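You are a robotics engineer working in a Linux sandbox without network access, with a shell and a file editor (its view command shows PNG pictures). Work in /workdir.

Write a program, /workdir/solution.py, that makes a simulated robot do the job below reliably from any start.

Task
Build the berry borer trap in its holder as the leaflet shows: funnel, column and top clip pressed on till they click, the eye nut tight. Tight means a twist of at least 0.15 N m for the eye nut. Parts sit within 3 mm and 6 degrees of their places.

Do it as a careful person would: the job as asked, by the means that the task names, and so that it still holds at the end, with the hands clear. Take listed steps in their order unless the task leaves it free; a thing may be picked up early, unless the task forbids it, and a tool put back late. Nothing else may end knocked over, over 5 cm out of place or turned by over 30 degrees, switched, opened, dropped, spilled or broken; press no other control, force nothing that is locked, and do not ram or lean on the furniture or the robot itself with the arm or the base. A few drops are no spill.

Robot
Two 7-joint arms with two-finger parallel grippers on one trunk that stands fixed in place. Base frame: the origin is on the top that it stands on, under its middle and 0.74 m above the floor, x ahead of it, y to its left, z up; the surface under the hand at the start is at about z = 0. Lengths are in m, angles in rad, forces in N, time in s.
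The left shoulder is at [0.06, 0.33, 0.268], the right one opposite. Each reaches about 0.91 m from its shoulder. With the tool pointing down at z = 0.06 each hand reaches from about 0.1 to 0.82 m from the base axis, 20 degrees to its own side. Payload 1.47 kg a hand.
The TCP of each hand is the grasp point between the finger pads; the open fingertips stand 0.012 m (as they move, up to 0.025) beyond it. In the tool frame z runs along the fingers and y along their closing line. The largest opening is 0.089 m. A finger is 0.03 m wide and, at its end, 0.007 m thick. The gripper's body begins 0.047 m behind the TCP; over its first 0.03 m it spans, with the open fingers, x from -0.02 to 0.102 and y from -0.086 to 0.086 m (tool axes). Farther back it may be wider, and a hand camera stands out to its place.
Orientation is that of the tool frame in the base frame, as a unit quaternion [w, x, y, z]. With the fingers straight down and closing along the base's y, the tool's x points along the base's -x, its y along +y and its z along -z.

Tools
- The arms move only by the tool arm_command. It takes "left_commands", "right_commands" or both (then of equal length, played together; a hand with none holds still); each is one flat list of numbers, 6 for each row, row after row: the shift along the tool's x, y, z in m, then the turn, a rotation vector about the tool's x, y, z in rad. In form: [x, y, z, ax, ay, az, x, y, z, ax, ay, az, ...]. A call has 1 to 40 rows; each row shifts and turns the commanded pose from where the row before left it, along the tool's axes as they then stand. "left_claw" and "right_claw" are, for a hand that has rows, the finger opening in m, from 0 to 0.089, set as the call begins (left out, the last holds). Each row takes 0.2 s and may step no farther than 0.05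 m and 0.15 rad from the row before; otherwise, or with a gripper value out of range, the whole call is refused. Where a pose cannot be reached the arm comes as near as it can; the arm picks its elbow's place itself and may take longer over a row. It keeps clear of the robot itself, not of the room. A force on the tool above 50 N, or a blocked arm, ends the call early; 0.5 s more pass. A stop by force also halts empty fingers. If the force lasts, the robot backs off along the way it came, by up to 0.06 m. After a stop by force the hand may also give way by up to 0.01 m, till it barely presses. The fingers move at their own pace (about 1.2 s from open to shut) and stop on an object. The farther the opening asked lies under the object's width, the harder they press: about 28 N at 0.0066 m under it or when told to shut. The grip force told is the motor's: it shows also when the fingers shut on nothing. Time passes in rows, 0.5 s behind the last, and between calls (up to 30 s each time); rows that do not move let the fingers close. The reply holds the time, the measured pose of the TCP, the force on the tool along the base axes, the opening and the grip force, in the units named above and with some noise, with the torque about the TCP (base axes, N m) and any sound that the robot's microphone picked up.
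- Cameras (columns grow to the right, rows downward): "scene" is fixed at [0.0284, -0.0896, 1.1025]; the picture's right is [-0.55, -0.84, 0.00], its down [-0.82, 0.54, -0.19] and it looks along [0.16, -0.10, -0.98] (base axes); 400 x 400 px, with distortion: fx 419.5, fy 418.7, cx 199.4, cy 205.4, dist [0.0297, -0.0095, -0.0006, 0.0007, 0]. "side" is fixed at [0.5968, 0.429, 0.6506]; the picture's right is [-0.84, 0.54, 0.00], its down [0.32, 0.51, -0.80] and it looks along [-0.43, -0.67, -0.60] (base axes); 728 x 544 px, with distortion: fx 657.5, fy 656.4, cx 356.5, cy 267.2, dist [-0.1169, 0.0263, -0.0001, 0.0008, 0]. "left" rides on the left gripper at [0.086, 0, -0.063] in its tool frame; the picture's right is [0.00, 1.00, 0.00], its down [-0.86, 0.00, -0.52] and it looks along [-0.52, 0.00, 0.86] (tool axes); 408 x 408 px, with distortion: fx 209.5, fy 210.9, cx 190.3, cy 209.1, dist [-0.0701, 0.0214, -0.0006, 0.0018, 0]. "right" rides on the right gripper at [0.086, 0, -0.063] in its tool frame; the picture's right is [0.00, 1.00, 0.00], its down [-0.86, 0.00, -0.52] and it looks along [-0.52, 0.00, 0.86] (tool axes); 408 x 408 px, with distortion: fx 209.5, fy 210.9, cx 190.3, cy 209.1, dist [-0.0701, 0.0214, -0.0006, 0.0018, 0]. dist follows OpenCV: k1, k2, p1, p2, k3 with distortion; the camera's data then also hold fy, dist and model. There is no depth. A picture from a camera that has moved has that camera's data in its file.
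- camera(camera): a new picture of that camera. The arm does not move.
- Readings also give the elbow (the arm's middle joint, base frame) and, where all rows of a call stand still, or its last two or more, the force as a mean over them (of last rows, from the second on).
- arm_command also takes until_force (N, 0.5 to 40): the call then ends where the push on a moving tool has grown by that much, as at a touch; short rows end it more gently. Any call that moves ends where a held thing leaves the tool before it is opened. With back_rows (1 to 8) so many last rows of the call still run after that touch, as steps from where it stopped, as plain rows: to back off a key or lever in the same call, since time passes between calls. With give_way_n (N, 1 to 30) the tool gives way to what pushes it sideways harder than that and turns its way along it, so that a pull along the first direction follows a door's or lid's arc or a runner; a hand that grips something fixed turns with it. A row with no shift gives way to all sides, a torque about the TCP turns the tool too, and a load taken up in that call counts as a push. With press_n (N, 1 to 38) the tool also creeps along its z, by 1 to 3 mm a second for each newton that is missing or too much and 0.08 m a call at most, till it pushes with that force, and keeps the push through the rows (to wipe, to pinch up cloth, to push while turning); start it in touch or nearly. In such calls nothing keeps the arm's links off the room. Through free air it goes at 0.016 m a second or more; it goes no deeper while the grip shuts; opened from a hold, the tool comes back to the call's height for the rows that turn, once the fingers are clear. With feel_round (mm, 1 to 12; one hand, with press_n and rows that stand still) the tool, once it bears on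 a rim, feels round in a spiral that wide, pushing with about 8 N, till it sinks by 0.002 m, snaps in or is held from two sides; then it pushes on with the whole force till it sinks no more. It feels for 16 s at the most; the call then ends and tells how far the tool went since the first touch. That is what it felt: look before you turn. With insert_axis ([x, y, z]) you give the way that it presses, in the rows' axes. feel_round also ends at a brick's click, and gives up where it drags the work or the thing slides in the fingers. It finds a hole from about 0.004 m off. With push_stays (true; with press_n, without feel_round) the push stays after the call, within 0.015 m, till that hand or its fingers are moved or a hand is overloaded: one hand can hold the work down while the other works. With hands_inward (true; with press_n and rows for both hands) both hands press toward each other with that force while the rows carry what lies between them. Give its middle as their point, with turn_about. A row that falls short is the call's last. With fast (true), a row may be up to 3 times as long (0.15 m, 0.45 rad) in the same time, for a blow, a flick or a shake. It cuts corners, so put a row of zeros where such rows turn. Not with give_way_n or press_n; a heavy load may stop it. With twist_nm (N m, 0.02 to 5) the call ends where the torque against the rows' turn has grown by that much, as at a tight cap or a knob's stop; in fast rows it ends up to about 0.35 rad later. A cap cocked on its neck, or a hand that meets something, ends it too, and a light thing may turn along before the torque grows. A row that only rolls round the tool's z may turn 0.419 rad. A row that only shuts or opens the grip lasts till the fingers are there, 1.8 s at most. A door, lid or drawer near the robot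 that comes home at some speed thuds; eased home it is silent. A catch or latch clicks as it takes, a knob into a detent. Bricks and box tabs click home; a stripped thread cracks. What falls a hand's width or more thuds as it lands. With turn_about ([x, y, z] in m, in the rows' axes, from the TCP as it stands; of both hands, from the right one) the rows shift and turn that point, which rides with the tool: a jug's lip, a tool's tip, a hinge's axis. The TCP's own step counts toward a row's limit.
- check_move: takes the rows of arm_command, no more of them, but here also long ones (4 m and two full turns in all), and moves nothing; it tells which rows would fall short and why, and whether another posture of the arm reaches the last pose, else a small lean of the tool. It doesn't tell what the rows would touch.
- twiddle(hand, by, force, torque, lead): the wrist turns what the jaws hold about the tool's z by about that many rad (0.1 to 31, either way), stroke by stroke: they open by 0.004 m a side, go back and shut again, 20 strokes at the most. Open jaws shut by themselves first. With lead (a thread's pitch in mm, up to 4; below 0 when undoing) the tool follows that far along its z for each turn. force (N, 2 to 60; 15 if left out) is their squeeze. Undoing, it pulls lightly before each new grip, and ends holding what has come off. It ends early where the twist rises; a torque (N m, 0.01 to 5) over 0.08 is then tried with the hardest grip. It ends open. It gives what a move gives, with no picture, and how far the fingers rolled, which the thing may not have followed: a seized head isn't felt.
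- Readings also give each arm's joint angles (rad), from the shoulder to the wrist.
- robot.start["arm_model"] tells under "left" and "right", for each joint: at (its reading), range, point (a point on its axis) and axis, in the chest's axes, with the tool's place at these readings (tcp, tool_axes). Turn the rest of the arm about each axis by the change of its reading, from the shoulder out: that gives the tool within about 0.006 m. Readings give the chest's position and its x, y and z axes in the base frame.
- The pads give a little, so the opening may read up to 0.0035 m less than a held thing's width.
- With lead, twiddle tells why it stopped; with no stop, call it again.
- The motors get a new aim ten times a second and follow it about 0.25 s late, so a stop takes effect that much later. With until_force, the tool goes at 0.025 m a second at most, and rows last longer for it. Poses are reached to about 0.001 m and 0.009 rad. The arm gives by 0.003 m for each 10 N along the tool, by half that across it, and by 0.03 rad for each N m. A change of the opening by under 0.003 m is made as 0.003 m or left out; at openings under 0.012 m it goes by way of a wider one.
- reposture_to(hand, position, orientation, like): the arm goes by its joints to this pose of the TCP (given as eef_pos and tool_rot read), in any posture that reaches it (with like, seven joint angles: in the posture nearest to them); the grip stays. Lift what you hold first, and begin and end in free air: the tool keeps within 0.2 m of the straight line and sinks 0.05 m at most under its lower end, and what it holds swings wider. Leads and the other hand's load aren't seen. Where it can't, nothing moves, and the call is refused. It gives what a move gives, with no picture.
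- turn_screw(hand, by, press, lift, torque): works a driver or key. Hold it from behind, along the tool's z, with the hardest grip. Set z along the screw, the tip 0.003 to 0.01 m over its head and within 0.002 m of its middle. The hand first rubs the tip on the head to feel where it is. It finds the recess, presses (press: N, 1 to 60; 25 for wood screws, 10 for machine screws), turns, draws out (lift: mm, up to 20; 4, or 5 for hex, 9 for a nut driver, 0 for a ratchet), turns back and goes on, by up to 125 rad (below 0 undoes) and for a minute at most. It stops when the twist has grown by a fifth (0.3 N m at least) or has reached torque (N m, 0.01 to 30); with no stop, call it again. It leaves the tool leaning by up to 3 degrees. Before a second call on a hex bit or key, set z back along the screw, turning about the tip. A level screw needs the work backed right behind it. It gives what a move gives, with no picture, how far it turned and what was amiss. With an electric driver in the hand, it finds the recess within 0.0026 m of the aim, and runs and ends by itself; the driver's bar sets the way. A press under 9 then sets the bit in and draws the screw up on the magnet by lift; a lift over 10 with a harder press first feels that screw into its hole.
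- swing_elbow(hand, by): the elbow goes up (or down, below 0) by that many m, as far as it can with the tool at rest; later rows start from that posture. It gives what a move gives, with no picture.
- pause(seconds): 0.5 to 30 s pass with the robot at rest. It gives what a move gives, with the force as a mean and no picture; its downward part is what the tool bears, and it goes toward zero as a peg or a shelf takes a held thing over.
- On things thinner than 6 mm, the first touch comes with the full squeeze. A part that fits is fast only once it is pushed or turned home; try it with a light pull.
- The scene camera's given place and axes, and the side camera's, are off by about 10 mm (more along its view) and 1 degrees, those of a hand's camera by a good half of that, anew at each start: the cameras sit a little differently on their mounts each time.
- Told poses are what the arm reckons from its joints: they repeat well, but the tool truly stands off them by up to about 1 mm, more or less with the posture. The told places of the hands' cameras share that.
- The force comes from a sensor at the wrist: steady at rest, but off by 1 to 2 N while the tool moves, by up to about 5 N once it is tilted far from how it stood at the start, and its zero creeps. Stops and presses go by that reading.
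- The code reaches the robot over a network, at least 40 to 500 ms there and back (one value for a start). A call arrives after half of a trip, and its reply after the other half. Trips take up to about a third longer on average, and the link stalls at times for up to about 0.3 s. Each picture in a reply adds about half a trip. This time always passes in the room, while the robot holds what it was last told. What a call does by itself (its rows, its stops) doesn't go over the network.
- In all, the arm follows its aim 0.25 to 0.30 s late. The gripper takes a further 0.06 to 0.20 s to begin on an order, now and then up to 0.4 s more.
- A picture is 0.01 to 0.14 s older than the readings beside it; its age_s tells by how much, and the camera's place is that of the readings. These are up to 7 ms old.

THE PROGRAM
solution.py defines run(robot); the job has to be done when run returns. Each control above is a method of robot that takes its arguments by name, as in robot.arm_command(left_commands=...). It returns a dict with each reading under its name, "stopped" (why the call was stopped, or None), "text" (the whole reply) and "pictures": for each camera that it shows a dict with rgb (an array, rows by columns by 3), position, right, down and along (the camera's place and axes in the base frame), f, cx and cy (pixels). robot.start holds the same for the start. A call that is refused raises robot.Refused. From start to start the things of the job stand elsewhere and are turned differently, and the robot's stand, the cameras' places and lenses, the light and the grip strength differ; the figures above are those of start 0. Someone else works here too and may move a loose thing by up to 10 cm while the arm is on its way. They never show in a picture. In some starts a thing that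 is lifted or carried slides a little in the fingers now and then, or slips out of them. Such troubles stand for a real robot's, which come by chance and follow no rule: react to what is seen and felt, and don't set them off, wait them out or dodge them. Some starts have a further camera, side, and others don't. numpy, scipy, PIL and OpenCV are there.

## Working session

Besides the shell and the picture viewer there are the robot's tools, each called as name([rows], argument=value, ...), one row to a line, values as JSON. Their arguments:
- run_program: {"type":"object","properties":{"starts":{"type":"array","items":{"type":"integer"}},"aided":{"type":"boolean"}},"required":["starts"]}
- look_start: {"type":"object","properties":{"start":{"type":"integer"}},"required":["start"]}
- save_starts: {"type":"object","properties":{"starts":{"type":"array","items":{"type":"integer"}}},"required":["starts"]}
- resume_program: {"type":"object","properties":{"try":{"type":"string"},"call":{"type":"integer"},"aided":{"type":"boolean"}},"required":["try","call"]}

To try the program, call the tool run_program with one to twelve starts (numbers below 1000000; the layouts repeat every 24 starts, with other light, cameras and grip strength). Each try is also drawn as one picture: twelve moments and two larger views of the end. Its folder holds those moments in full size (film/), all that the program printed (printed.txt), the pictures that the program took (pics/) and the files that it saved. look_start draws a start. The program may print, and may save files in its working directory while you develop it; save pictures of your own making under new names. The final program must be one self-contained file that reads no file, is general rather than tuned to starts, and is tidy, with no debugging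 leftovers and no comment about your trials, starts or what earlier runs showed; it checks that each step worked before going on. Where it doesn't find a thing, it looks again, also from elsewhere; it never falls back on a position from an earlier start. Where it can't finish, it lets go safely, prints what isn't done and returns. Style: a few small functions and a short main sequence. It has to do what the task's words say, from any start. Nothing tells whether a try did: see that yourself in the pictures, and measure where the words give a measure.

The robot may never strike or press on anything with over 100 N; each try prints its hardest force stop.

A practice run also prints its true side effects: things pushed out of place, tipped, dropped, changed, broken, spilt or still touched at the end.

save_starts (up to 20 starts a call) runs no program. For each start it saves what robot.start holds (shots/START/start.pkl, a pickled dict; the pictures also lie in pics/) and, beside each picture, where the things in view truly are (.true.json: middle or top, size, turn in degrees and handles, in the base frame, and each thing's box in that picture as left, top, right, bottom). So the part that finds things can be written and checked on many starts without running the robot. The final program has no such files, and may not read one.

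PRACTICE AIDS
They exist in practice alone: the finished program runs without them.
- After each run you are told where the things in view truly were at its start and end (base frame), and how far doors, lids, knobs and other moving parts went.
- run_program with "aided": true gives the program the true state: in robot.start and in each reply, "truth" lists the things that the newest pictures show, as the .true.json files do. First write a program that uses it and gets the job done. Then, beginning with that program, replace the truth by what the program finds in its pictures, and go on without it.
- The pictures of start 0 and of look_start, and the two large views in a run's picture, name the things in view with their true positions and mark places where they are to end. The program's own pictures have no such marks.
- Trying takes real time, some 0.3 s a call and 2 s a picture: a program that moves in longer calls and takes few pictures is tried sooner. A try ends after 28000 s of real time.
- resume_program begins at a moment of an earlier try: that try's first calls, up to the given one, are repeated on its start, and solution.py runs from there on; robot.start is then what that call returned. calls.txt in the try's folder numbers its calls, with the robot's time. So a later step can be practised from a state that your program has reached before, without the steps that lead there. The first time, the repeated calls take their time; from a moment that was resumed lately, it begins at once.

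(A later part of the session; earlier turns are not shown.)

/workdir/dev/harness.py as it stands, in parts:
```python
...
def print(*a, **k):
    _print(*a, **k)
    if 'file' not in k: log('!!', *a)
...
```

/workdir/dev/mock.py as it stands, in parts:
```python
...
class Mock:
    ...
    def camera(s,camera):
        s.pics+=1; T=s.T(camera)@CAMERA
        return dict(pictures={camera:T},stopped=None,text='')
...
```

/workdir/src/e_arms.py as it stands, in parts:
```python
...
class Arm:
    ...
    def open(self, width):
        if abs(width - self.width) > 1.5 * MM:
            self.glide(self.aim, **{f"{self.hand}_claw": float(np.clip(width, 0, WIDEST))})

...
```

View /workdir/runs/058_start420/film.png

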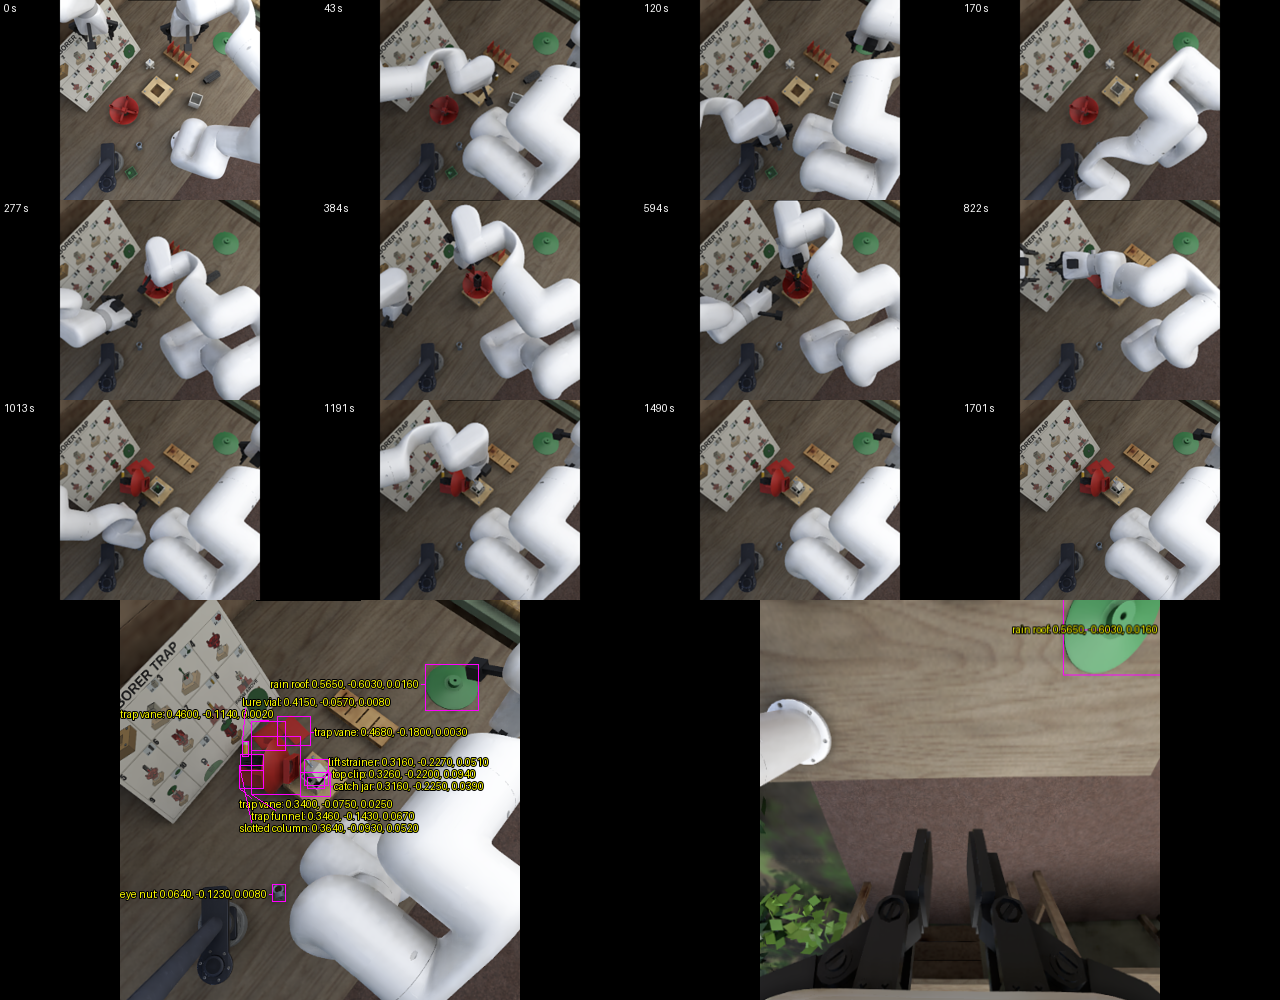

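```bash
cd /workdir/runs/058_start420 && ls | head -20 && cat printed.txt && wc -l calls.txt && head -5 calls.txt && grep -n -i "thud\|snap\|click" calls.txt | head -30; cat /tmp/fuzz_a.txt | cut -c1-150
```

```text
calls.txt
film
film.png
pics
printed.txt
solution.py
the top clip is not where it was
the top clip was moved into the open
the top clip is not where it was
the top clip was moved into the open
the left hand did not get there (out of reach)
the top clip is not where it was
the top clip is not where it was
the top clip could not be picked
the top clip could not be picked
the top clip could not be picked
the top clip could not be picked
the top clip could not be picked
the top clip could not be picked
the top clip could not be picked
Stopped: the top clip could not be handled. Not done: top clip, rain roof, eye nut.
722 calls.txt
1 1.7 s arm_command
2 3.4 s arm_command
3 7.9 s reposture_to
4 8.1 s camera
5 12.6 s reposture_to
ok 204 L12 [ 0.35 -0.22] 44s ref 0 0: R 1: R 2: R 3: R L 4: R 5: R 6: R 7: R 8: R 9: L 10: R 11: R L
ok 218 L2 [ 0.33 -0.27] 24s ref 0 0: R slip 1: R slip 2: L 3: R 4: R 5: R 6: R 7: R 8: R 9: R 10: R 11: L R
ok 222 L6 [ 0.26 -0.13] 32s ref 0 0: L 1: L slipx2 2: L 3: L 4: R 5: L 6: L 7: R 8: L 9: R 10: R 11: R L
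ok 306 L18 [ 0.24 -0.09] 30s ref 0 0: R slip 1: R slip 2: R 3: R 4: R 5: R 6: L 7: L 8: L 9: R 10: [short]x2 L 11: L R
ok 311 L23 [ 0.29 -0.11] 28s ref 0 0: R slipx2 1: L slip 2: L 3: R L 4: R 5: R 6: R 7: R 8: R 9: L 10: L 11: R L
ok 230 L14 [ 0.27 -0.24] 32s ref 18 0: R slipx2 1: L 2: L 3: R 4: R 5: R 6: R 7: R 8: R 9: R 10: R 11: L R
ok 231 L15 [ 0.25 -0.07] 32s ref 0 0: L slipx3 1: R 2: R 3: L 4: R 5: R 6: R 7: R 8: R 9: R 10: R 11: L R
ok 232 L16 [ 0.34 -0.21] 27s ref 1 0: L 1: L 2: R 3: R 4: R 5: R 6: R 7: R 8: R 9: R 10: R 11: L R
ok 233 L17 [ 0.32 -0.12] 32s ref 0 0: R slip 1: L 2: R 3: L R 4: R 5: R 6: R 7: R 8: R 9: R 10: R 11: R L
ok 234 L18 [ 0.3  -0.05] 28s ref 0 0: L slipx2 1: L 2: R 3: R 4: L 5: L 6: L 7: L 8: R 9: L 10: L 11: R L
ok 235 L19 [ 0.45 -0.12] 29s ref 0 0: R slipx3 1: R 2: R 3: L 4: R 5: R 6: R 7: R 8: R 9: R 10: L 11: L R
ok 236 L20 [ 0.32 -0.19] 25s ref 0 0: R 1: R 2: L 3: R 4: R 5: R 6: R 7: R 8: R 9: R 10: R 11: L R
ok 237 L21 [ 0.45 -0.02] 36s ref 0 0: L slip 1: R 2: R 3: R 4: R 5: R 6: R 7: R 8: R 9: R 10: R 11: L R
ok 238 L22 [ 0.25 -0.18] 33s ref 0 R down 0: R 1: L slip 2: R slip 3: L 4: R 5: R 6: L 7: L 8: L 9: L 10: R 11: L R
ok 239 L23 [ 0.27 -0.23] 25s ref 12 0: L slip 1: L 2: R slipx2 3: L 4: R 5: R 6: R 7: R 8: L 9: L 10: R 11: R L
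ok 240 L0 [ 0.3  -0.22] 22s ref 0 0: L 1: L 2: R 3: R 4: R 5: R 6: R 7: R 8: R 9: R 10: L 11: R L
ok 241 L1 [0.25 0.02] 24s ref 0 0: L slip 1: L 2: R 3: R 4: L 5: L 6: L 7: L 8: R 9: L 10: R 11: L R
ok 242 L2 [ 0.29 -0.21] 27s ref 2 0: L slipx2 1: R 2: R 3: R 4: R 5: R 6: R 7: R 8: R 9: R 10: R 11: R L
ok 243 L3 [ 0.29 -0.18] 24s ref 0 0: R slipx2 down [catch jar could not be passed to other hand] R slip 1: R 2: R 3: R 4: R 5: R 6: R 7: R 8: R 9: R 1
ok 244 L4 [ 0.32 -0.17] 32s ref 0 R down 0: L 1: L 2: R 3: R 4: R 5: R 6: R 7: R 8: L 9: L 10: R 11: L R
ok 245 L5 [ 0.31 -0.24] 24s ref 0 0: R slip 1: L 2: R 3: R L 4: R 5: R 6: R 7: R 8: R 9: R 10: R 11: R L
ok 246 L6 [ 0.26 -0.18] 28s ref 0 L down 0: L slipx2 1: L 2: R 3: L 4: R 5: R 6: R 7: [short] R 8: R 9: R 10: R 11: L R
ok 247 L7 [ 0.3  -0.05] 32s ref 0 0: L slipx3 1: L 2: L 3: L 4: L 5: L 6: L 7: L 8: L 9: L 10: R 11: L R
ok 248 L8 [ 0.29 -0.07] 59s ref 13 0: R 1: R 2: R 3: L down [column was moved into open] R L 4: R 5: R 6: R 7: R 8: R 9: R 10: R 11: R L
ok 249 L9 [ 0.32 -0.2 ] 26s ref 0 L down 0: L slip 1: R 2: R 3: R 4: R 5: R 6: R 7: R 8: L 9: L 10: R 11: L R
ok 250 L10 [ 0.26 -0.14] 31s ref 0 0: L slipx2 1: L 2: R 3: R 4: R 5: R 6: R 7: R 8: R 9: R 10: R 11: R L
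ok 251 L11 [ 0.31 -0.15] 22s ref 0 0: R slipx3 1: L 2: L 3: L 4: R 5: R 6: R 7: R 8: R 9: L 10: R 11: L R
ok 252 L12 [ 0.29 -0.24] 26s ref 0 0: R 1: L 2: R 3: L 4: R 5: R 6: R 7: R 8: R 9: R 10: R 11: R L
ok 253 L13 [ 0.27 -0.03] 29s ref 0 0: R slip 1: L 2: R 3: L R 4: R 5: L 6: L 7: L 8: L 9: R 10: L 11: R L
ok 254 L14 [ 0.3  -0.24] 25s ref 5 0: R slipx2 1: R 2: R 3: L R 4: R 5: R 6: R 7: R 8: R 9: R 10: R 11: R L
ok 255 L15 [ 0.3  -0.23] 27s ref 4 0: L slip 1: R slipx2 2: R 3: R 4: R 5: R 6: R 7: R 8: R 9: R 10: R 11: R L
ok 256 L16 [ 0.31 -0.27] 27s ref 0 R down 0: L 1: L 2: L 3: R 4: R 5: R 6: R 7: R 8: R 9: L 10: R 11: R L
ok 257 L17 [ 0.28 -0.22] 25s ref 4 0: L slip 1: L 2: L 3: R L 4: R 5: R 6: R 7: R 8: R 9: R 10: R 11: L R
ok 258 L18 [ 0.3  -0.07] 33s ref 4 0: R slip 1: R slip 2: R 3: R 4: L 5: L 6: L 7: L 8: L 9: R 10: L 11: R down [eye nut was moved into open] R
ok 259 L19 [ 0.41 -0.14] 37s ref 0 0: R slipx3 1: R 2: R 3: L R 4: R 5: R 6: R 7: R 8: R 9: R 10: R 11: R L
```

```bash
cd /workdir/runs/058_start420 && ls pics | wc -l && ls pics | grep png | tr '\n' ' ' | cut -c1-3000; echo; awk '$2>560 && $2<1020' calls.txt | awk '{printf "%s:%d:%s ", $1,$2,substr($4,1,3)}'; cat /workdir/dev/harness.py
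```

```text
394
000_left.png 000_right.png 000_scene.png 000_side.png 005_left.png 007_right.png 010_left.png 012_right.png 015_left.png 017_right.png 020_left.png 023_right.png 027_left.png 029_left.png 035_right.png 037_right.png 040_right.png 042_right.png 045_right.png 048_right.png 054_left.png 058_left.png 062_right.png 072_left.png 073_right.png 075_left.png 079_left.png 080_right.png 086_left.png 087_right.png 096_right.png 109_left.png 110_right.png 112_left.png 115_left.png 116_right.png 124_left.png 125_right.png 132_right.png 143_left.png 144_right.png 146_left.png 150_left.png 151_right.png 167_right.png 177_left.png 178_right.png 180_left.png 183_left.png 184_right.png 204_right.png 214_left.png 215_right.png 217_left.png 221_left.png 222_right.png 229_left.png 230_right.png 236_right.png 246_left.png 247_right.png 249_left.png 252_left.png 253_right.png 260_left.png 261_right.png 264_right.png 272_left.png 273_right.png 276_left.png 278_left.png 279_right.png 285_left.png 286_right.png 290_right.png 299_left.png 300_right.png 302_left.png 305_left.png 306_right.png 312_left.png 313_right.png 317_right.png 330_left.png 331_right.png 333_left.png 336_left.png 337_right.png 342_left.png 343_right.png 349_right.png 359_left.png 360_right.png 362_left.png 364_left.png 365_right.png 383_left.png 384_right.png 386_right.png 391_left.png 393_left.png 395_right.png 397_left.png 399_right.png 401_right.png 403_right.png 408_right.png 422_right.png 425_right.png 427_right.png 429_right.png 431_right.png 433_right.png 437_right.png 448_left.png 449_right.png 459_right.png 460_left.png 462_right.png 464_right.png 465_left.png 481_left.png 482_right.png 485_left.png 488_left.png 490_right.png 494_right.png 496_right.png 499_right.png 501_right.png 503_right.png 507_right.png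 519_right.png 522_right.png 524_right.png 526_right.png 528_right.png 530_right.png 535_left.png 543_left.png 553_right.png 554_left.png 565_left.png 566_right.png 568_left.png 570_left.png 571_right.png 589_left.png 590_right.png 592_right.png 596_left.png 598_left.png 600_right.png 602_left.png 604_right.png 606_right.png 608_right.png 612_right.png 625_left.png 626_right.png 628_left.png 630_left.png 631_right.png 648_left.png 649_right.png 651_right.png 653_left.png 655_left.png 657_right.png 661_right.png 663_right.png 665_right.png 667_right.png 669_right.png 672_right.png 675_right.png 678_right.png 680_right.png 682_right.png 684_right.png 686_right.png 688_right.png 690_right.png 692_right.png 694_right.png 697_right.png 699_right.png 701_right.png 707_right.png 709_right.png 711_right.png 714_right.png 716_right.png 718_right.png 721_right.png 723_right.png 725_right.png 

279:562:arm 280:564:arm 281:565:arm 282:567:rep 283:569:rep 284:576:rep 285:577:rep 286:579:rep 287:580:rep 288:586:rep 289:586:cam 290:586:cam 291:589:arm 292:589:cam 293:594:rep 294:594:cam 295:594:cam 296:597:arm 297:602:arm 298:603:arm 299:604:arm 300:605:cam 301:605:cam 302:607:arm 303:610:rep 304:615:rep 305:621:rep 306:623:rep 307:623:cam 308:624:arm 309:628:arm 310:629:arm 311:631:arm 312:632:rep 313:635:rep 314:641:rep 315:645:rep 316:645:cam 317:645:cam 318:649:arm 319:649:cam 320:654:rep 321:654:cam 322:654:cam 323:657:arm 324:660:arm 325:661:arm 326:663:arm 327:664:rep 328:667:rep 329:668:rep 330:669:rep 331:671:rep 332:673:arm 333:678:arm 334:680:arm 335:683:arm 336:686:arm 337:687:arm 338:689:arm 339:689:cam 340:690:cam 341:693:rep 342:693:cam 343:696:rep 344:698:rep 345:701:rep 346:701:cam 347:703:rep 348:704:cam 349:708:rep 350:708:cam 351:712:rep 352:712:cam 353:718:rep 354:718:cam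 355:724:rep 356:724:cam 357:726:rep 358:726:cam 359:734:arm 360:737:rep 361:739:arm 362:739:cam 363:740:arm 364:743:arm 365:745:arm 366:748:arm 367:750:rep 368:753:rep 369:756:rep 370:759:rep 371:762:rep 372:770:arm 373:772:arm 374:773:arm 375:775:rep 376:775:cam 377:778:rep 378:778:cam 379:780:rep 380:780:cam 381:786:rep 382:786:cam 383:789:rep 384:789:cam 385:791:rep 386:791:cam 387:799:arm 388:800:rep 389:804:rep 390:804:cam 391:805:arm 392:808:arm 393:810:arm 394:812:arm 395:814:rep 396:817:rep 397:819:rep 398:822:rep 399:824:arm 400:824:cam 401:824:cam 402:826:arm 403:829:arm 404:830:arm 405:832:arm 406:833:arm 407:836:rep 408:839:rep 409:841:arm 410:843:rep 411:844:cam 412:844:cam 413:847:arm 414:847:cam 415:852:rep 416:852:cam 417:853:cam 418:856:arm 419:859:arm 420:860:arm 421:861:arm 422:863:rep 423:865:rep 424:866:rep 425:867:arm 426:873:arm 427:875:arm 428:878:arm 429:881:arm 430:883:arm 431:885:arm 432:885:cam 433:885:cam 434:888:rep 435:890:rep 436:890:cam 437:892:rep 438:895:rep 439:895:cam 440:898:rep 441:898:cam 442:900:rep 443:902:rep 444:904:rep 445:904:cam 446:906:rep 447:906:cam 448:913:rep 449:913:cam 450:915:rep 451:916:cam 452:918:rep 453:918:cam 454:925:arm 455:929:rep 456:930:arm 457:930:cam 458:931:arm 459:934:arm 460:937:arm 461:938:arm 462:940:rep 463:943:rep 464:950:arm 465:952:arm 466:953:arm 467:956:arm 468:958:rep 469:958:cam 470:961:rep 471:961:cam 472:963:rep 473:963:cam 474:970:rep 475:970:cam 476:972:rep 477:972:cam 478:974:rep 479:975:cam 480:982:arm 481:984:rep 482:987:rep 483:992:rep 484:992:cam 485:994:arm 486:995:arm 487:998:rep 488:1000:rep 489:1002:rep 490:1004:rep 491:1006:rep 492:1006:cam 493:1007:arm 494:1011:arm 495:1012:arm 496:1014:arm 497:1016:rep 498:1018:rep 

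# ================================================================ dev harness (not in the final program)
import json, pickle, time, os, sys, traceback, glob
np.set_printoptions(precision=4, suppress=True, linewidth=200)
KIND_OF = {v.name: v for v in list(globals().values()) if isinstance(v, Kind)}
DEV = dict(resume=None, stop=None, n=0, parts=[], cases=0, after=None, t0=time.process_time())
_trace = None
def log(*a):
    global _trace
    if _trace is None: _trace = open('trace.txt', 'w')
    print(*a, file=_trace, flush=True)
def stack_names():
    return '>'.join(f.name for f in traceback.extract_stack()[:-2] if f.name in globals() or f.name in dir(Arm) + dir(Cell))
class Tap:
    def __init__(s, robot): s.robot, s.start, s.Refused = robot, robot.start, robot.Refused
    def __getattr__(s, name):
        f = getattr(s.robot, name)
        def g(**k):
            who = stack_names().split('mount>')[-1].split('survey>')[-1].replace('>go_to_any>travel','>go').replace('>glide','').replace('persist>', '').replace('set_part>', '').replace('>go_by_joints', '').replace('>run_joints', '').replace('>_dev_steer', '').replace('>call', '').replace('>steer', '').replace('>find_way>go_by_joints', '')
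            hand = k.get('hand') or k.get('camera') or ('left' if 'left_commands' in k else 'right')
            opts = {a: (np.round(b, 4).tolist() if not isinstance(b, str) else b) for a, b in k.items() if a not in ('hand', 'camera', 'position', 'orientation', 'like') and 'commands' not in a}
            rows = np.reshape(k.get(hand + '_commands', []), (-1, 6))
            if len(rows) > 1 or rows.any(): opts['rows'] = f"{len(rows)}:{(rows.sum(0)[:3] * 1000).round(1).tolist()}{(rows.sum(0)[3:] / DEG).round(1).tolist()}"
            cpu = time.process_time() - DEV.get('cpu', 0); last = DEV.get('last', s.start)
            leg = dict(hand=hand, left=last['left_joint angles'], right=last['right_joint angles'], like=k.get('like'), w=(last['left_width'], last['right_width']))
            try: r = f(**k)
            except s.robot.Refused as e:
                if name == 'reposture_to': print(json.dumps(dict(leg, refused=str(e))), file=open('legs.txt', 'a'))
                log('   REFUSED', name, hand, who, str(e)[:160]); raise
            finally: DEV['cpu'] = time.process_time()
            if name == 'reposture_to': print(json.dumps(dict(leg, dt=r['clock'] - last['clock'] - min(cpu, 30), got=r[hand + '_joint angles'])), file=open('legs.txt', 'a'))
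            if name != 'camera': DEV['last'] = r
            DEV['n'] += 1
            extra = ''
            if name != 'camera':
                extra = f"t{r['clock']:.0f} p{(np.array(r[hand + '_eef_pos']) * 1000).round(1).tolist()} w{r[hand + '_width'] * 1000:.1f} F{r[hand + '_force']}" + (f" T{r[hand + '_wrist_torque']}" if 'twist_nm' in k or name == 'twiddle' else '')
                notes = [l for l in r['text'].splitlines() if not l.startswith(('left_', 'right_', 'chest', 'clock', 'truth')) and 'joints allow' not in l]
                extra += ' ' + ' | '.join(notes).replace("the force on the tool changed by as much as was asked; the commanded pose now lies on the row's line, as far along as the tool got",'FORCE')[:260]
            log(DEV['n'], name[:6], hand[0].upper(), who, opts or '', extra)
            return r
        return g
_view_init = View.__init__
def _init(self, picture, mount, robot_balls):
    _view_init(self, picture, mount, robot_balls)
    self.raw = dict({k: v for k, v in picture.items() if k != 'rgb'}, png=cv2.imencode('.png', picture['rgb'])[1], balls=robot_balls, n=DEV['n'])
View.__init__ = _init
def snapshot(cell, extra=()):
    every = list({id(t): t for t in cell.things + cell.room + cell.trap + DEV['parts'] + list(extra)}.values())
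    ix = lambda ts: [every.index(t) for t in ts]
    return dict(every=[(t.name, t.pose.copy()) for t in every], things=ix(cell.things), room=ix(cell.room), trap=ix(cell.trap), parts=ix(DEV['parts']), extra=ix(extra),
                slots=cell.slots, state={k: v for k, v in cell.state.items() if k != 'pictures'}, n=DEV['n'],
                arms=[dict(mount=a.camera.found.copy(), bench=a.camera.bench_colour, load=every.index(a.load) if a.load else None, hold=a.hold, aim=a.aim, failures=list(a.failures)) for a in cell.arms])
def restore(cell, s):
    every = [Thing(KIND_OF[n], T.copy()) for n, T in s['every']]
    cell.things, cell.room, cell.trap, DEV['parts'], extra = ([every[i] for i in s[k]] for k in ('things', 'room', 'trap', 'parts', 'extra'))
    cell.slots = s['slots']
    for a, d in zip(cell.arms, s['arms']):
        a.camera.found, a.load, a.hold, a.aim, a.failures = d['mount'].copy(), None if d['load'] is None else every[d['load']], d['hold'], d['aim'], d['failures']
        a.camera.bench_colour = d.get('bench', np.array([4.7, 0.1, 0.17]))
    return extra
def pack(cell, views): return [dict(v.raw, arm=[a.camera for a in cell.arms].index(v.camera), drift=v.drift.found.copy()) for v in views]
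def case(kind, cell, part, views, call, **more):
    d = dict(kind=kind, before=snapshot(cell, [part]), views=pack(cell, views), who=stack_names(), **more)
    before, t = part.pose.copy(), time.process_time()
    DEV['ratings'] = []
    result = call()
    d.update(after=snapshot(cell, [part]), result=result, drifts=[v.drift.found.copy() for v in views], ratings=DEV['ratings'])
    DEV['cases'] += 1
    pickle.dump(d, open(f"case{DEV['cases']:03d}.pkl", 'wb'))
    D = inv(before) @ part.pose
    log(f"   CASE {DEV['cases']} {kind} {part.name}: {result} ratings {np.round(DEV['ratings'], 2).tolist()} moved {((part.middle - apply(before, part.kind.shape.middle)) * 1000).round(1).tolist()} turned {(turn_of(D) / DEG).round(1).tolist()} cpu {time.process_time() - t:.1f}")
    return result
_search = search
def search(*a, **k):
    r = _search(*a, **k); DEV.setdefault('ratings', []).append(r); return r
_see_again, _see_load, _is_seated, _survey, _mount, _run, _find = Cell.see_again, Cell.see_load, is_seated, Cell.survey, mount, run, Cell.find
Cell.see_again = lambda cell, part, views: case('again', cell, part, views, lambda: _see_again(cell, part, views))
Cell.see_load = lambda cell, arm, views: case('load', cell, arm.load, views, lambda: _see_load(cell, arm, views))
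def is_seated(cell, step, part, views): return case('seated', cell, part, views, lambda: _is_seated(cell, step, part, views), step=DEV['step'])
_seek, _best_sighting = Cell.seek, best_sighting
def _dev_find(cell, kind, views):
    DEV['ratings'] = []; DEV['views'] = views; DEV['cell'] = cell
    thing = _find(cell, kind, views)
    log(f"   FOUND {thing.name} at {(thing.middle * 1000).round().tolist()} lean {lean_of(thing.pose) / DEG:.0f} best {max(DEV['ratings'], default=0):.2f} of {len(DEV['ratings'])}")
    return thing
Cell.find = _dev_find
def best_sighting(kind, places, spots, views, others):
    t, cell = time.process_time(), DEV['cell']
    rating, thing = _best_sighting(kind, places, spots, views, others)
    if thing:
        DEV['cases'] += 1; s = snapshot(cell, [thing]); views = views[:3] + views[3:][-9:]
        pickle.dump(dict(kind='find', before=s, after=s, views=pack(cell, views), drifts=[v.drift.found.copy() for v in views], places=places, spots=spots, result=None, ratings=[rating], who=''), open(f"case{DEV['cases']:03d}.pkl", 'wb'))
        log(f"   CASE {DEV['cases']} SIGHT {kind.name} {rating:.2f} at {(thing.middle * 1000).round().tolist()} lean {lean_of(thing.pose) / DEG:.0f} spots {len(spots)} cpu {time.process_time() - t:.0f}")
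    return rating, thing
_steer, _grasp = Arm.steer, grasp
def grasp(arm, part, grip):
    _grasp(arm, part, grip)
    if DEV.get('drop') and id(part) not in DEV.setdefault('dropped', set()):
        DEV['dropped'].add(id(part)); rng = DEV.setdefault('rng', np.random.default_rng(int(1e6 * abs(part.middle[0])) + DEV.get('seed', 0)))
        DEV['fuse'] = rng.choice([1, 1, 2, 2, 2, 3, 3, 4]) if rng.random() < DEV['drop'].get(part.name, DEV['drop'].get('*', 0)) else 0
def _dev_steer(arm, goal, control, **k):
    r = _steer(arm, goal, control, **k)
    if DEV.get('fuse') and arm.load and not arm.other.load:
        DEV['fuse'] -= 1
        if not DEV['fuse']:
            print(f"DROP {arm.load.name} from {(arm.load.middle * 1000).round().tolist()}")
            arm.open(arm.reading('width') + 0.012); arm.glide(arm.aim @ shift(z=-0.02)); arm.open(0)
    return r
Arm.steer = _dev_steer
def _dev_survey(cell, kinds):
    if DEV['resume']:
        restore(cell, DEV['snap']); DEV['parts'].sort(key=lambda p: cell.trap.index(p) if p in cell.trap else 99)
    else:
        DEV['parts'] = _survey(cell, kinds)
        pickle.dump(dict(kind='survey', before=snapshot(cell, cell.trap), after=snapshot(cell, cell.trap), views=pack(cell, DEV['views']), drifts=[v.drift.found.copy() for v in DEV['views']], result=None, ratings=[], who=''), open('case000.pkl', 'wb'))
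        log('   MOUNTS', [(a.camera.found * a.camera.spread * [1e3, 1e3, 1e3, 57, 57, 57]).round(1).tolist() for a in cell.arms])
    return DEV['parts']
Cell.survey = _dev_survey
class Halt(BaseException): pass
ALL_STEPS = list(STEPS)
def mount(cell, step, part):
    i = DEV['step'] = ALL_STEPS.index(step)
    if DEV['resume'] and i < DEV['resume'][1]: return
    DEV['cell'] = cell
    pickle.dump(snapshot(cell), open(f'snap{i:02d}.pkl', 'wb'))
    log(f"== STEP {i} {step.kind.name} after call {DEV['n']} clock {cell.state['clock']:.0f} cpu {time.process_time() - DEV['t0']:.0f}")
    if DEV['stop'] == i:
        if DEV['after']: DEV['after'](cell, step, part)
        raise Halt
    return _mount(cell, step, part)
_print = print
def print(*a, **k):
    _print(*a, **k)
    if 'file' not in k: log('!!', *a)
def run(robot):
    tap = Tap(robot)
    if DEV['resume']:
        folder, i, *end = DEV['resume']
        DEV['snap'] = pickle.load(open(glob.glob(f'/workdir/runs/{folder}*/snap' + ('end' if end else f'{i:02d}') + '.pkl')[0], 'rb'))
        tap.start = dict(DEV['snap']['state'], **robot.start); DEV['n'] = DEV['snap']['n']; DEV['step'] = i
        if i: globals()['clear_holder'] = lambda *a: None
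    try: _run(tap)
    except Halt: pass
    except Exception:
        log(traceback.format_exc()); raise
    finally:
        log(f"== END calls {DEV['n']} cpu {time.process_time() - DEV['t0']:.0f}")
        if 'cell' in DEV: pickle.dump(snapshot(DEV['cell']), open('snapend.pkl', 'wb'))
```

```bash
cd /workdir/runs/058_start420 && cat > /workdir/tmp/mont.py <<'E'
import sys,cv2,numpy as np,glob
d=sys.argv[1]; ims=[]
for n in sys.argv[2:]:
    f=glob.glob(f'{d}/pics/{int(n):03d}_*.png')[0]; im=cv2.imread(f); cv2.putText(im,f.split('/')[-1][:-4],(4,16),0,0.55,(0,255,255),2); ims.append(im)
while len(ims)%4: ims.append(ims[0]*0)
cv2.imwrite('/tmp/a.png',np.vstack([np.hstack(ims[i:i+4]) for i in range(0,len(ims),4)]))
E
python3 /workdir/tmp/mont.py . 349 359 362 364 365 383 384 386 391 403 408 422
```

```text
(no output)
```

View /tmp/a.png

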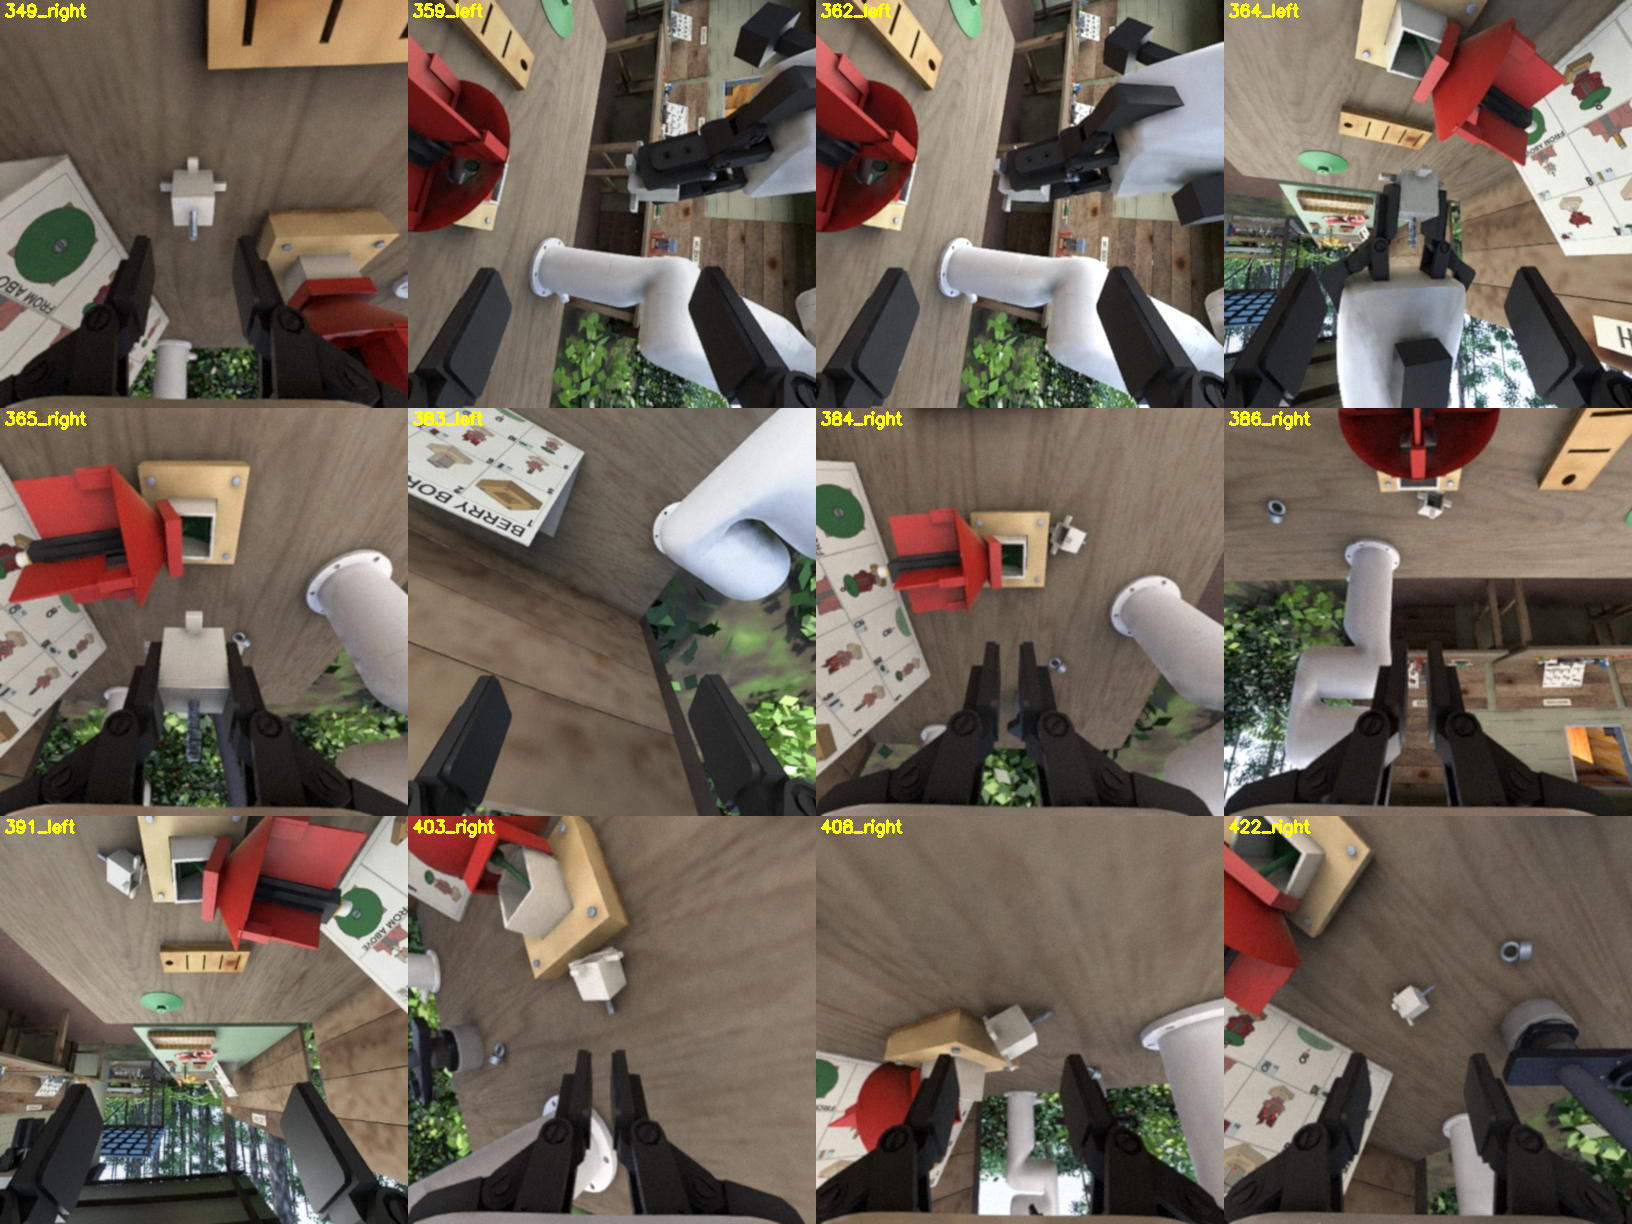

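```bash
cd /workdir && cp solution.py old/solution_058.py && cat > solution.py <<'E'
import pickle
def run(robot):
    s=dict(robot.start); s.pop('pictures',None); pickle.dump(s,open('state.pkl','wb'))
    print('\n'.join(l for l in s['text'].splitlines() if 'joint' in l or 'eef' in l or 'force:' in l and 'finger' not in l or not l.startswith(('left','right','chest'))))
    robot.camera(camera='scene'); robot.camera(camera='side')
E
```

```text
(no output)
```

resume_program(try="058_start420", call=313)

```text
start 420: the program ran to its end; ended at 636 s after 2 calls; force stops 0; side effects: bt clip is still touched; picture: runs/059_start420/film.png
truly, at the start (base frame, m): catch jar middle [0.252, -0.399, 0.031], turned -25.0 degrees; lift strainer middle [-0.051, -0.082, 0.039], turned 120.0 degrees; trap vane middle [0.462, -0.382, 0.04], turned -44.0 degrees; trap vane middle [0.487, -0.356, 0.04], turned -44.0 degrees; trap vane middle [0.512, -0.33, 0.04], turned -44.0 degrees; trap vane middle [0.537, -0.305, 0.04], turned -44.0 degrees; lure vial middle [0.382, -0.322, 0.026], turned -44.0 degrees; rain roof middle [0.565, -0.603, 0.016], turned -39.0 degrees; trap funnel middle [0.225, -0.064, 0.038], turned 71.0 degrees; slotted column middle [0.371, -0.496, 0.018], turned 120.0 degrees; top clip middle [0.467, -0.196, 0.029], turned 134.0 degrees; eye nut middle [0.064, -0.123, 0.008], turned 102.0 degrees; leaflet middle [0.462, 0.057, 0.133], turned -41.0 degrees
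truly, at the end (base frame, m): catch jar middle [0.316, -0.224, 0.039], turned -44.0 degrees; lift strainer middle [0.315, -0.224, 0.051], turned 46.0 degrees; trap vane middle [0.341, -0.198, 0.146], turned -134.0 degrees; trap vane middle [0.289, -0.199, 0.146], turned -44.0 degrees; trap vane middle [0.29, -0.252, 0.146], turned 46.0 degrees; trap vane middle [0.343, -0.25, 0.146], turned -44.0 degrees; lure vial middle [0.315, -0.224, 0.184], turned -16.0 degrees; rain roof middle [0.565, -0.603, 0.016], turned -39.0 degrees; trap funnel middle [0.316, -0.224, 0.098], turned 46.0 degrees; slotted column middle [0.316, -0.224, 0.153], turned -44.0 degrees; top clip middle [0.316, -0.224, 0.264], turned 136.0 degrees; eye nut middle [0.064, -0.123, 0.008], turned 102.0 degrees; leaflet middle [0.462, 0.057, 0.133], turned -41.0 degrees
clock: 635.0
left_eef_pos: [0.2535, 0.2782, 0.5002]
left_force: [-0.2, 0.5, 0.5]
left_joint angles: [-0.791, -0.841, 0.361, 1.784, 0.319, 2.145, -2.194]
right_eef_pos: [0.3186, -0.2262, 0.268]
right_force: [0.2, 0.8, -1.3]
right_joint angles: [0.187, -0.576, 0.007, 2.438, 0.225, 1.433, 0.913]
```

resume_program(try="058_start420", call=314)

```text
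start 420: the program ran to its end; ended at 642 s after 2 calls; force stops 0; side effects: bt clip is still touched; picture: runs/060_start420/film.png
truly, at the start (base frame, m): catch jar middle [0.252, -0.399, 0.031], turned -25.0 degrees; lift strainer middle [-0.051, -0.082, 0.039], turned 120.0 degrees; trap vane middle [0.462, -0.382, 0.04], turned -44.0 degrees; trap vane middle [0.487, -0.356, 0.04], turned -44.0 degrees; trap vane middle [0.512, -0.33, 0.04], turned -44.0 degrees; trap vane middle [0.537, -0.305, 0.04], turned -44.0 degrees; lure vial middle [0.382, -0.322, 0.026], turned -44.0 degrees; rain roof middle [0.565, -0.603, 0.016], turned -39.0 degrees; trap funnel middle [0.225, -0.064, 0.038], turned 71.0 degrees; slotted column middle [0.371, -0.496, 0.018], turned 120.0 degrees; top clip middle [0.467, -0.196, 0.029], turned 134.0 degrees; eye nut middle [0.064, -0.123, 0.008], turned 102.0 degrees; leaflet middle [0.462, 0.057, 0.133], turned -41.0 degrees
truly, at the end (base frame, m): catch jar middle [0.316, -0.224, 0.039], turned -44.0 degrees; lift strainer middle [0.315, -0.224, 0.051], turned 46.0 degrees; trap vane middle [0.341, -0.198, 0.146], turned -134.0 degrees; trap vane middle [0.289, -0.199, 0.146], turned -44.0 degrees; trap vane middle [0.29, -0.252, 0.146], turned 46.0 degrees; trap vane middle [0.343, -0.25, 0.146], turned -44.0 degrees; lure vial middle [0.315, -0.224, 0.184], turned -16.0 degrees; rain roof middle [0.565, -0.603, 0.016], turned -39.0 degrees; trap funnel middle [0.316, -0.224, 0.098], turned 46.0 degrees; slotted column middle [0.316, -0.224, 0.153], turned -44.0 degrees; top clip middle [0.316, -0.224, 0.264], turned 136.0 degrees; eye nut middle [0.064, -0.123, 0.008], turned 102.0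 degrees; leaflet middle [0.462, 0.057, 0.133], turned -41.0 degrees
clock: 641.1
left_eef_pos: [0.1981, -0.0305, 0.5931]
left_force: [-0.4, 0.6, 1.6]
left_joint angles: [-0.077, 1.021, 2.283, 1.178, 2.847, -1.314, -2.304]
right_eef_pos: [0.3186, -0.2262, 0.2682]
right_force: [0.1, 0.8, -1.1]
right_joint angles: [0.187, -0.578, 0.007, 2.438, 0.225, 1.433, 0.913]
```

resume_program(try="058_start420", call=315)

```text
start 420: the program ran to its end; ended at 645 s after 2 calls; force stops 0; side effects: bt clip is still touched; picture: runs/061_start420/film.png
truly, at the start (base frame, m): catch jar middle [0.252, -0.399, 0.031], turned -25.0 degrees; lift strainer middle [-0.051, -0.082, 0.039], turned 120.0 degrees; trap vane middle [0.462, -0.382, 0.04], turned -44.0 degrees; trap vane middle [0.487, -0.356, 0.04], turned -44.0 degrees; trap vane middle [0.512, -0.33, 0.04], turned -44.0 degrees; trap vane middle [0.537, -0.305, 0.04], turned -44.0 degrees; lure vial middle [0.382, -0.322, 0.026], turned -44.0 degrees; rain roof middle [0.565, -0.603, 0.016], turned -39.0 degrees; trap funnel middle [0.225, -0.064, 0.038], turned 71.0 degrees; slotted column middle [0.371, -0.496, 0.018], turned 120.0 degrees; top clip middle [0.467, -0.196, 0.029], turned 134.0 degrees; eye nut middle [0.064, -0.123, 0.008], turned 102.0 degrees; leaflet middle [0.462, 0.057, 0.133], turned -41.0 degrees
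truly, at the end (base frame, m): catch jar middle [0.316, -0.223, 0.041], turned -44.0 degrees; lift strainer middle [0.326, -0.213, 0.057], turned 46.0 degrees; trap vane middle [0.394, -0.143, 0.058], turned -129.0 degrees; trap vane middle [0.359, -0.127, 0.095], turned -44.0 degrees; trap vane middle [0.396, -0.144, 0.137], turned 49.0 degrees; trap vane middle [0.413, -0.178, 0.093], turned -44.0 degrees; lure vial middle [0.412, -0.127, 0.105], turned -41.0 degrees; rain roof middle [0.565, -0.603, 0.016], turned -39.0 degrees; trap funnel middle [0.353, -0.185, 0.08], turned 50.0 degrees; slotted column middle [0.39, -0.148, 0.096], turned -44.0 degrees; top clip middle [0.316, -0.224, 0.264], turned 136.0 degrees; eye nut middle [0.064, -0.123, 0.008], turned 102.0 degrees; leaflet middle [0.462, 0.057, 0.133], turned -41.0 degrees
clock: 644.6
left_eef_pos: [0.2991, -0.119, 0.2433]
left_force: [-0.5, 1.0, 1.2]
left_joint angles: [0.894, -0.178, 0.035, 2.517, 2.047, 0.648, -0.974]
right_eef_pos: [0.3186, -0.2262, 0.2682]
right_force: [0.0, 0.8, -1.2]
right_joint angles: [0.187, -0.578, 0.007, 2.438, 0.225, 1.433, 0.913]
heard: pop
```

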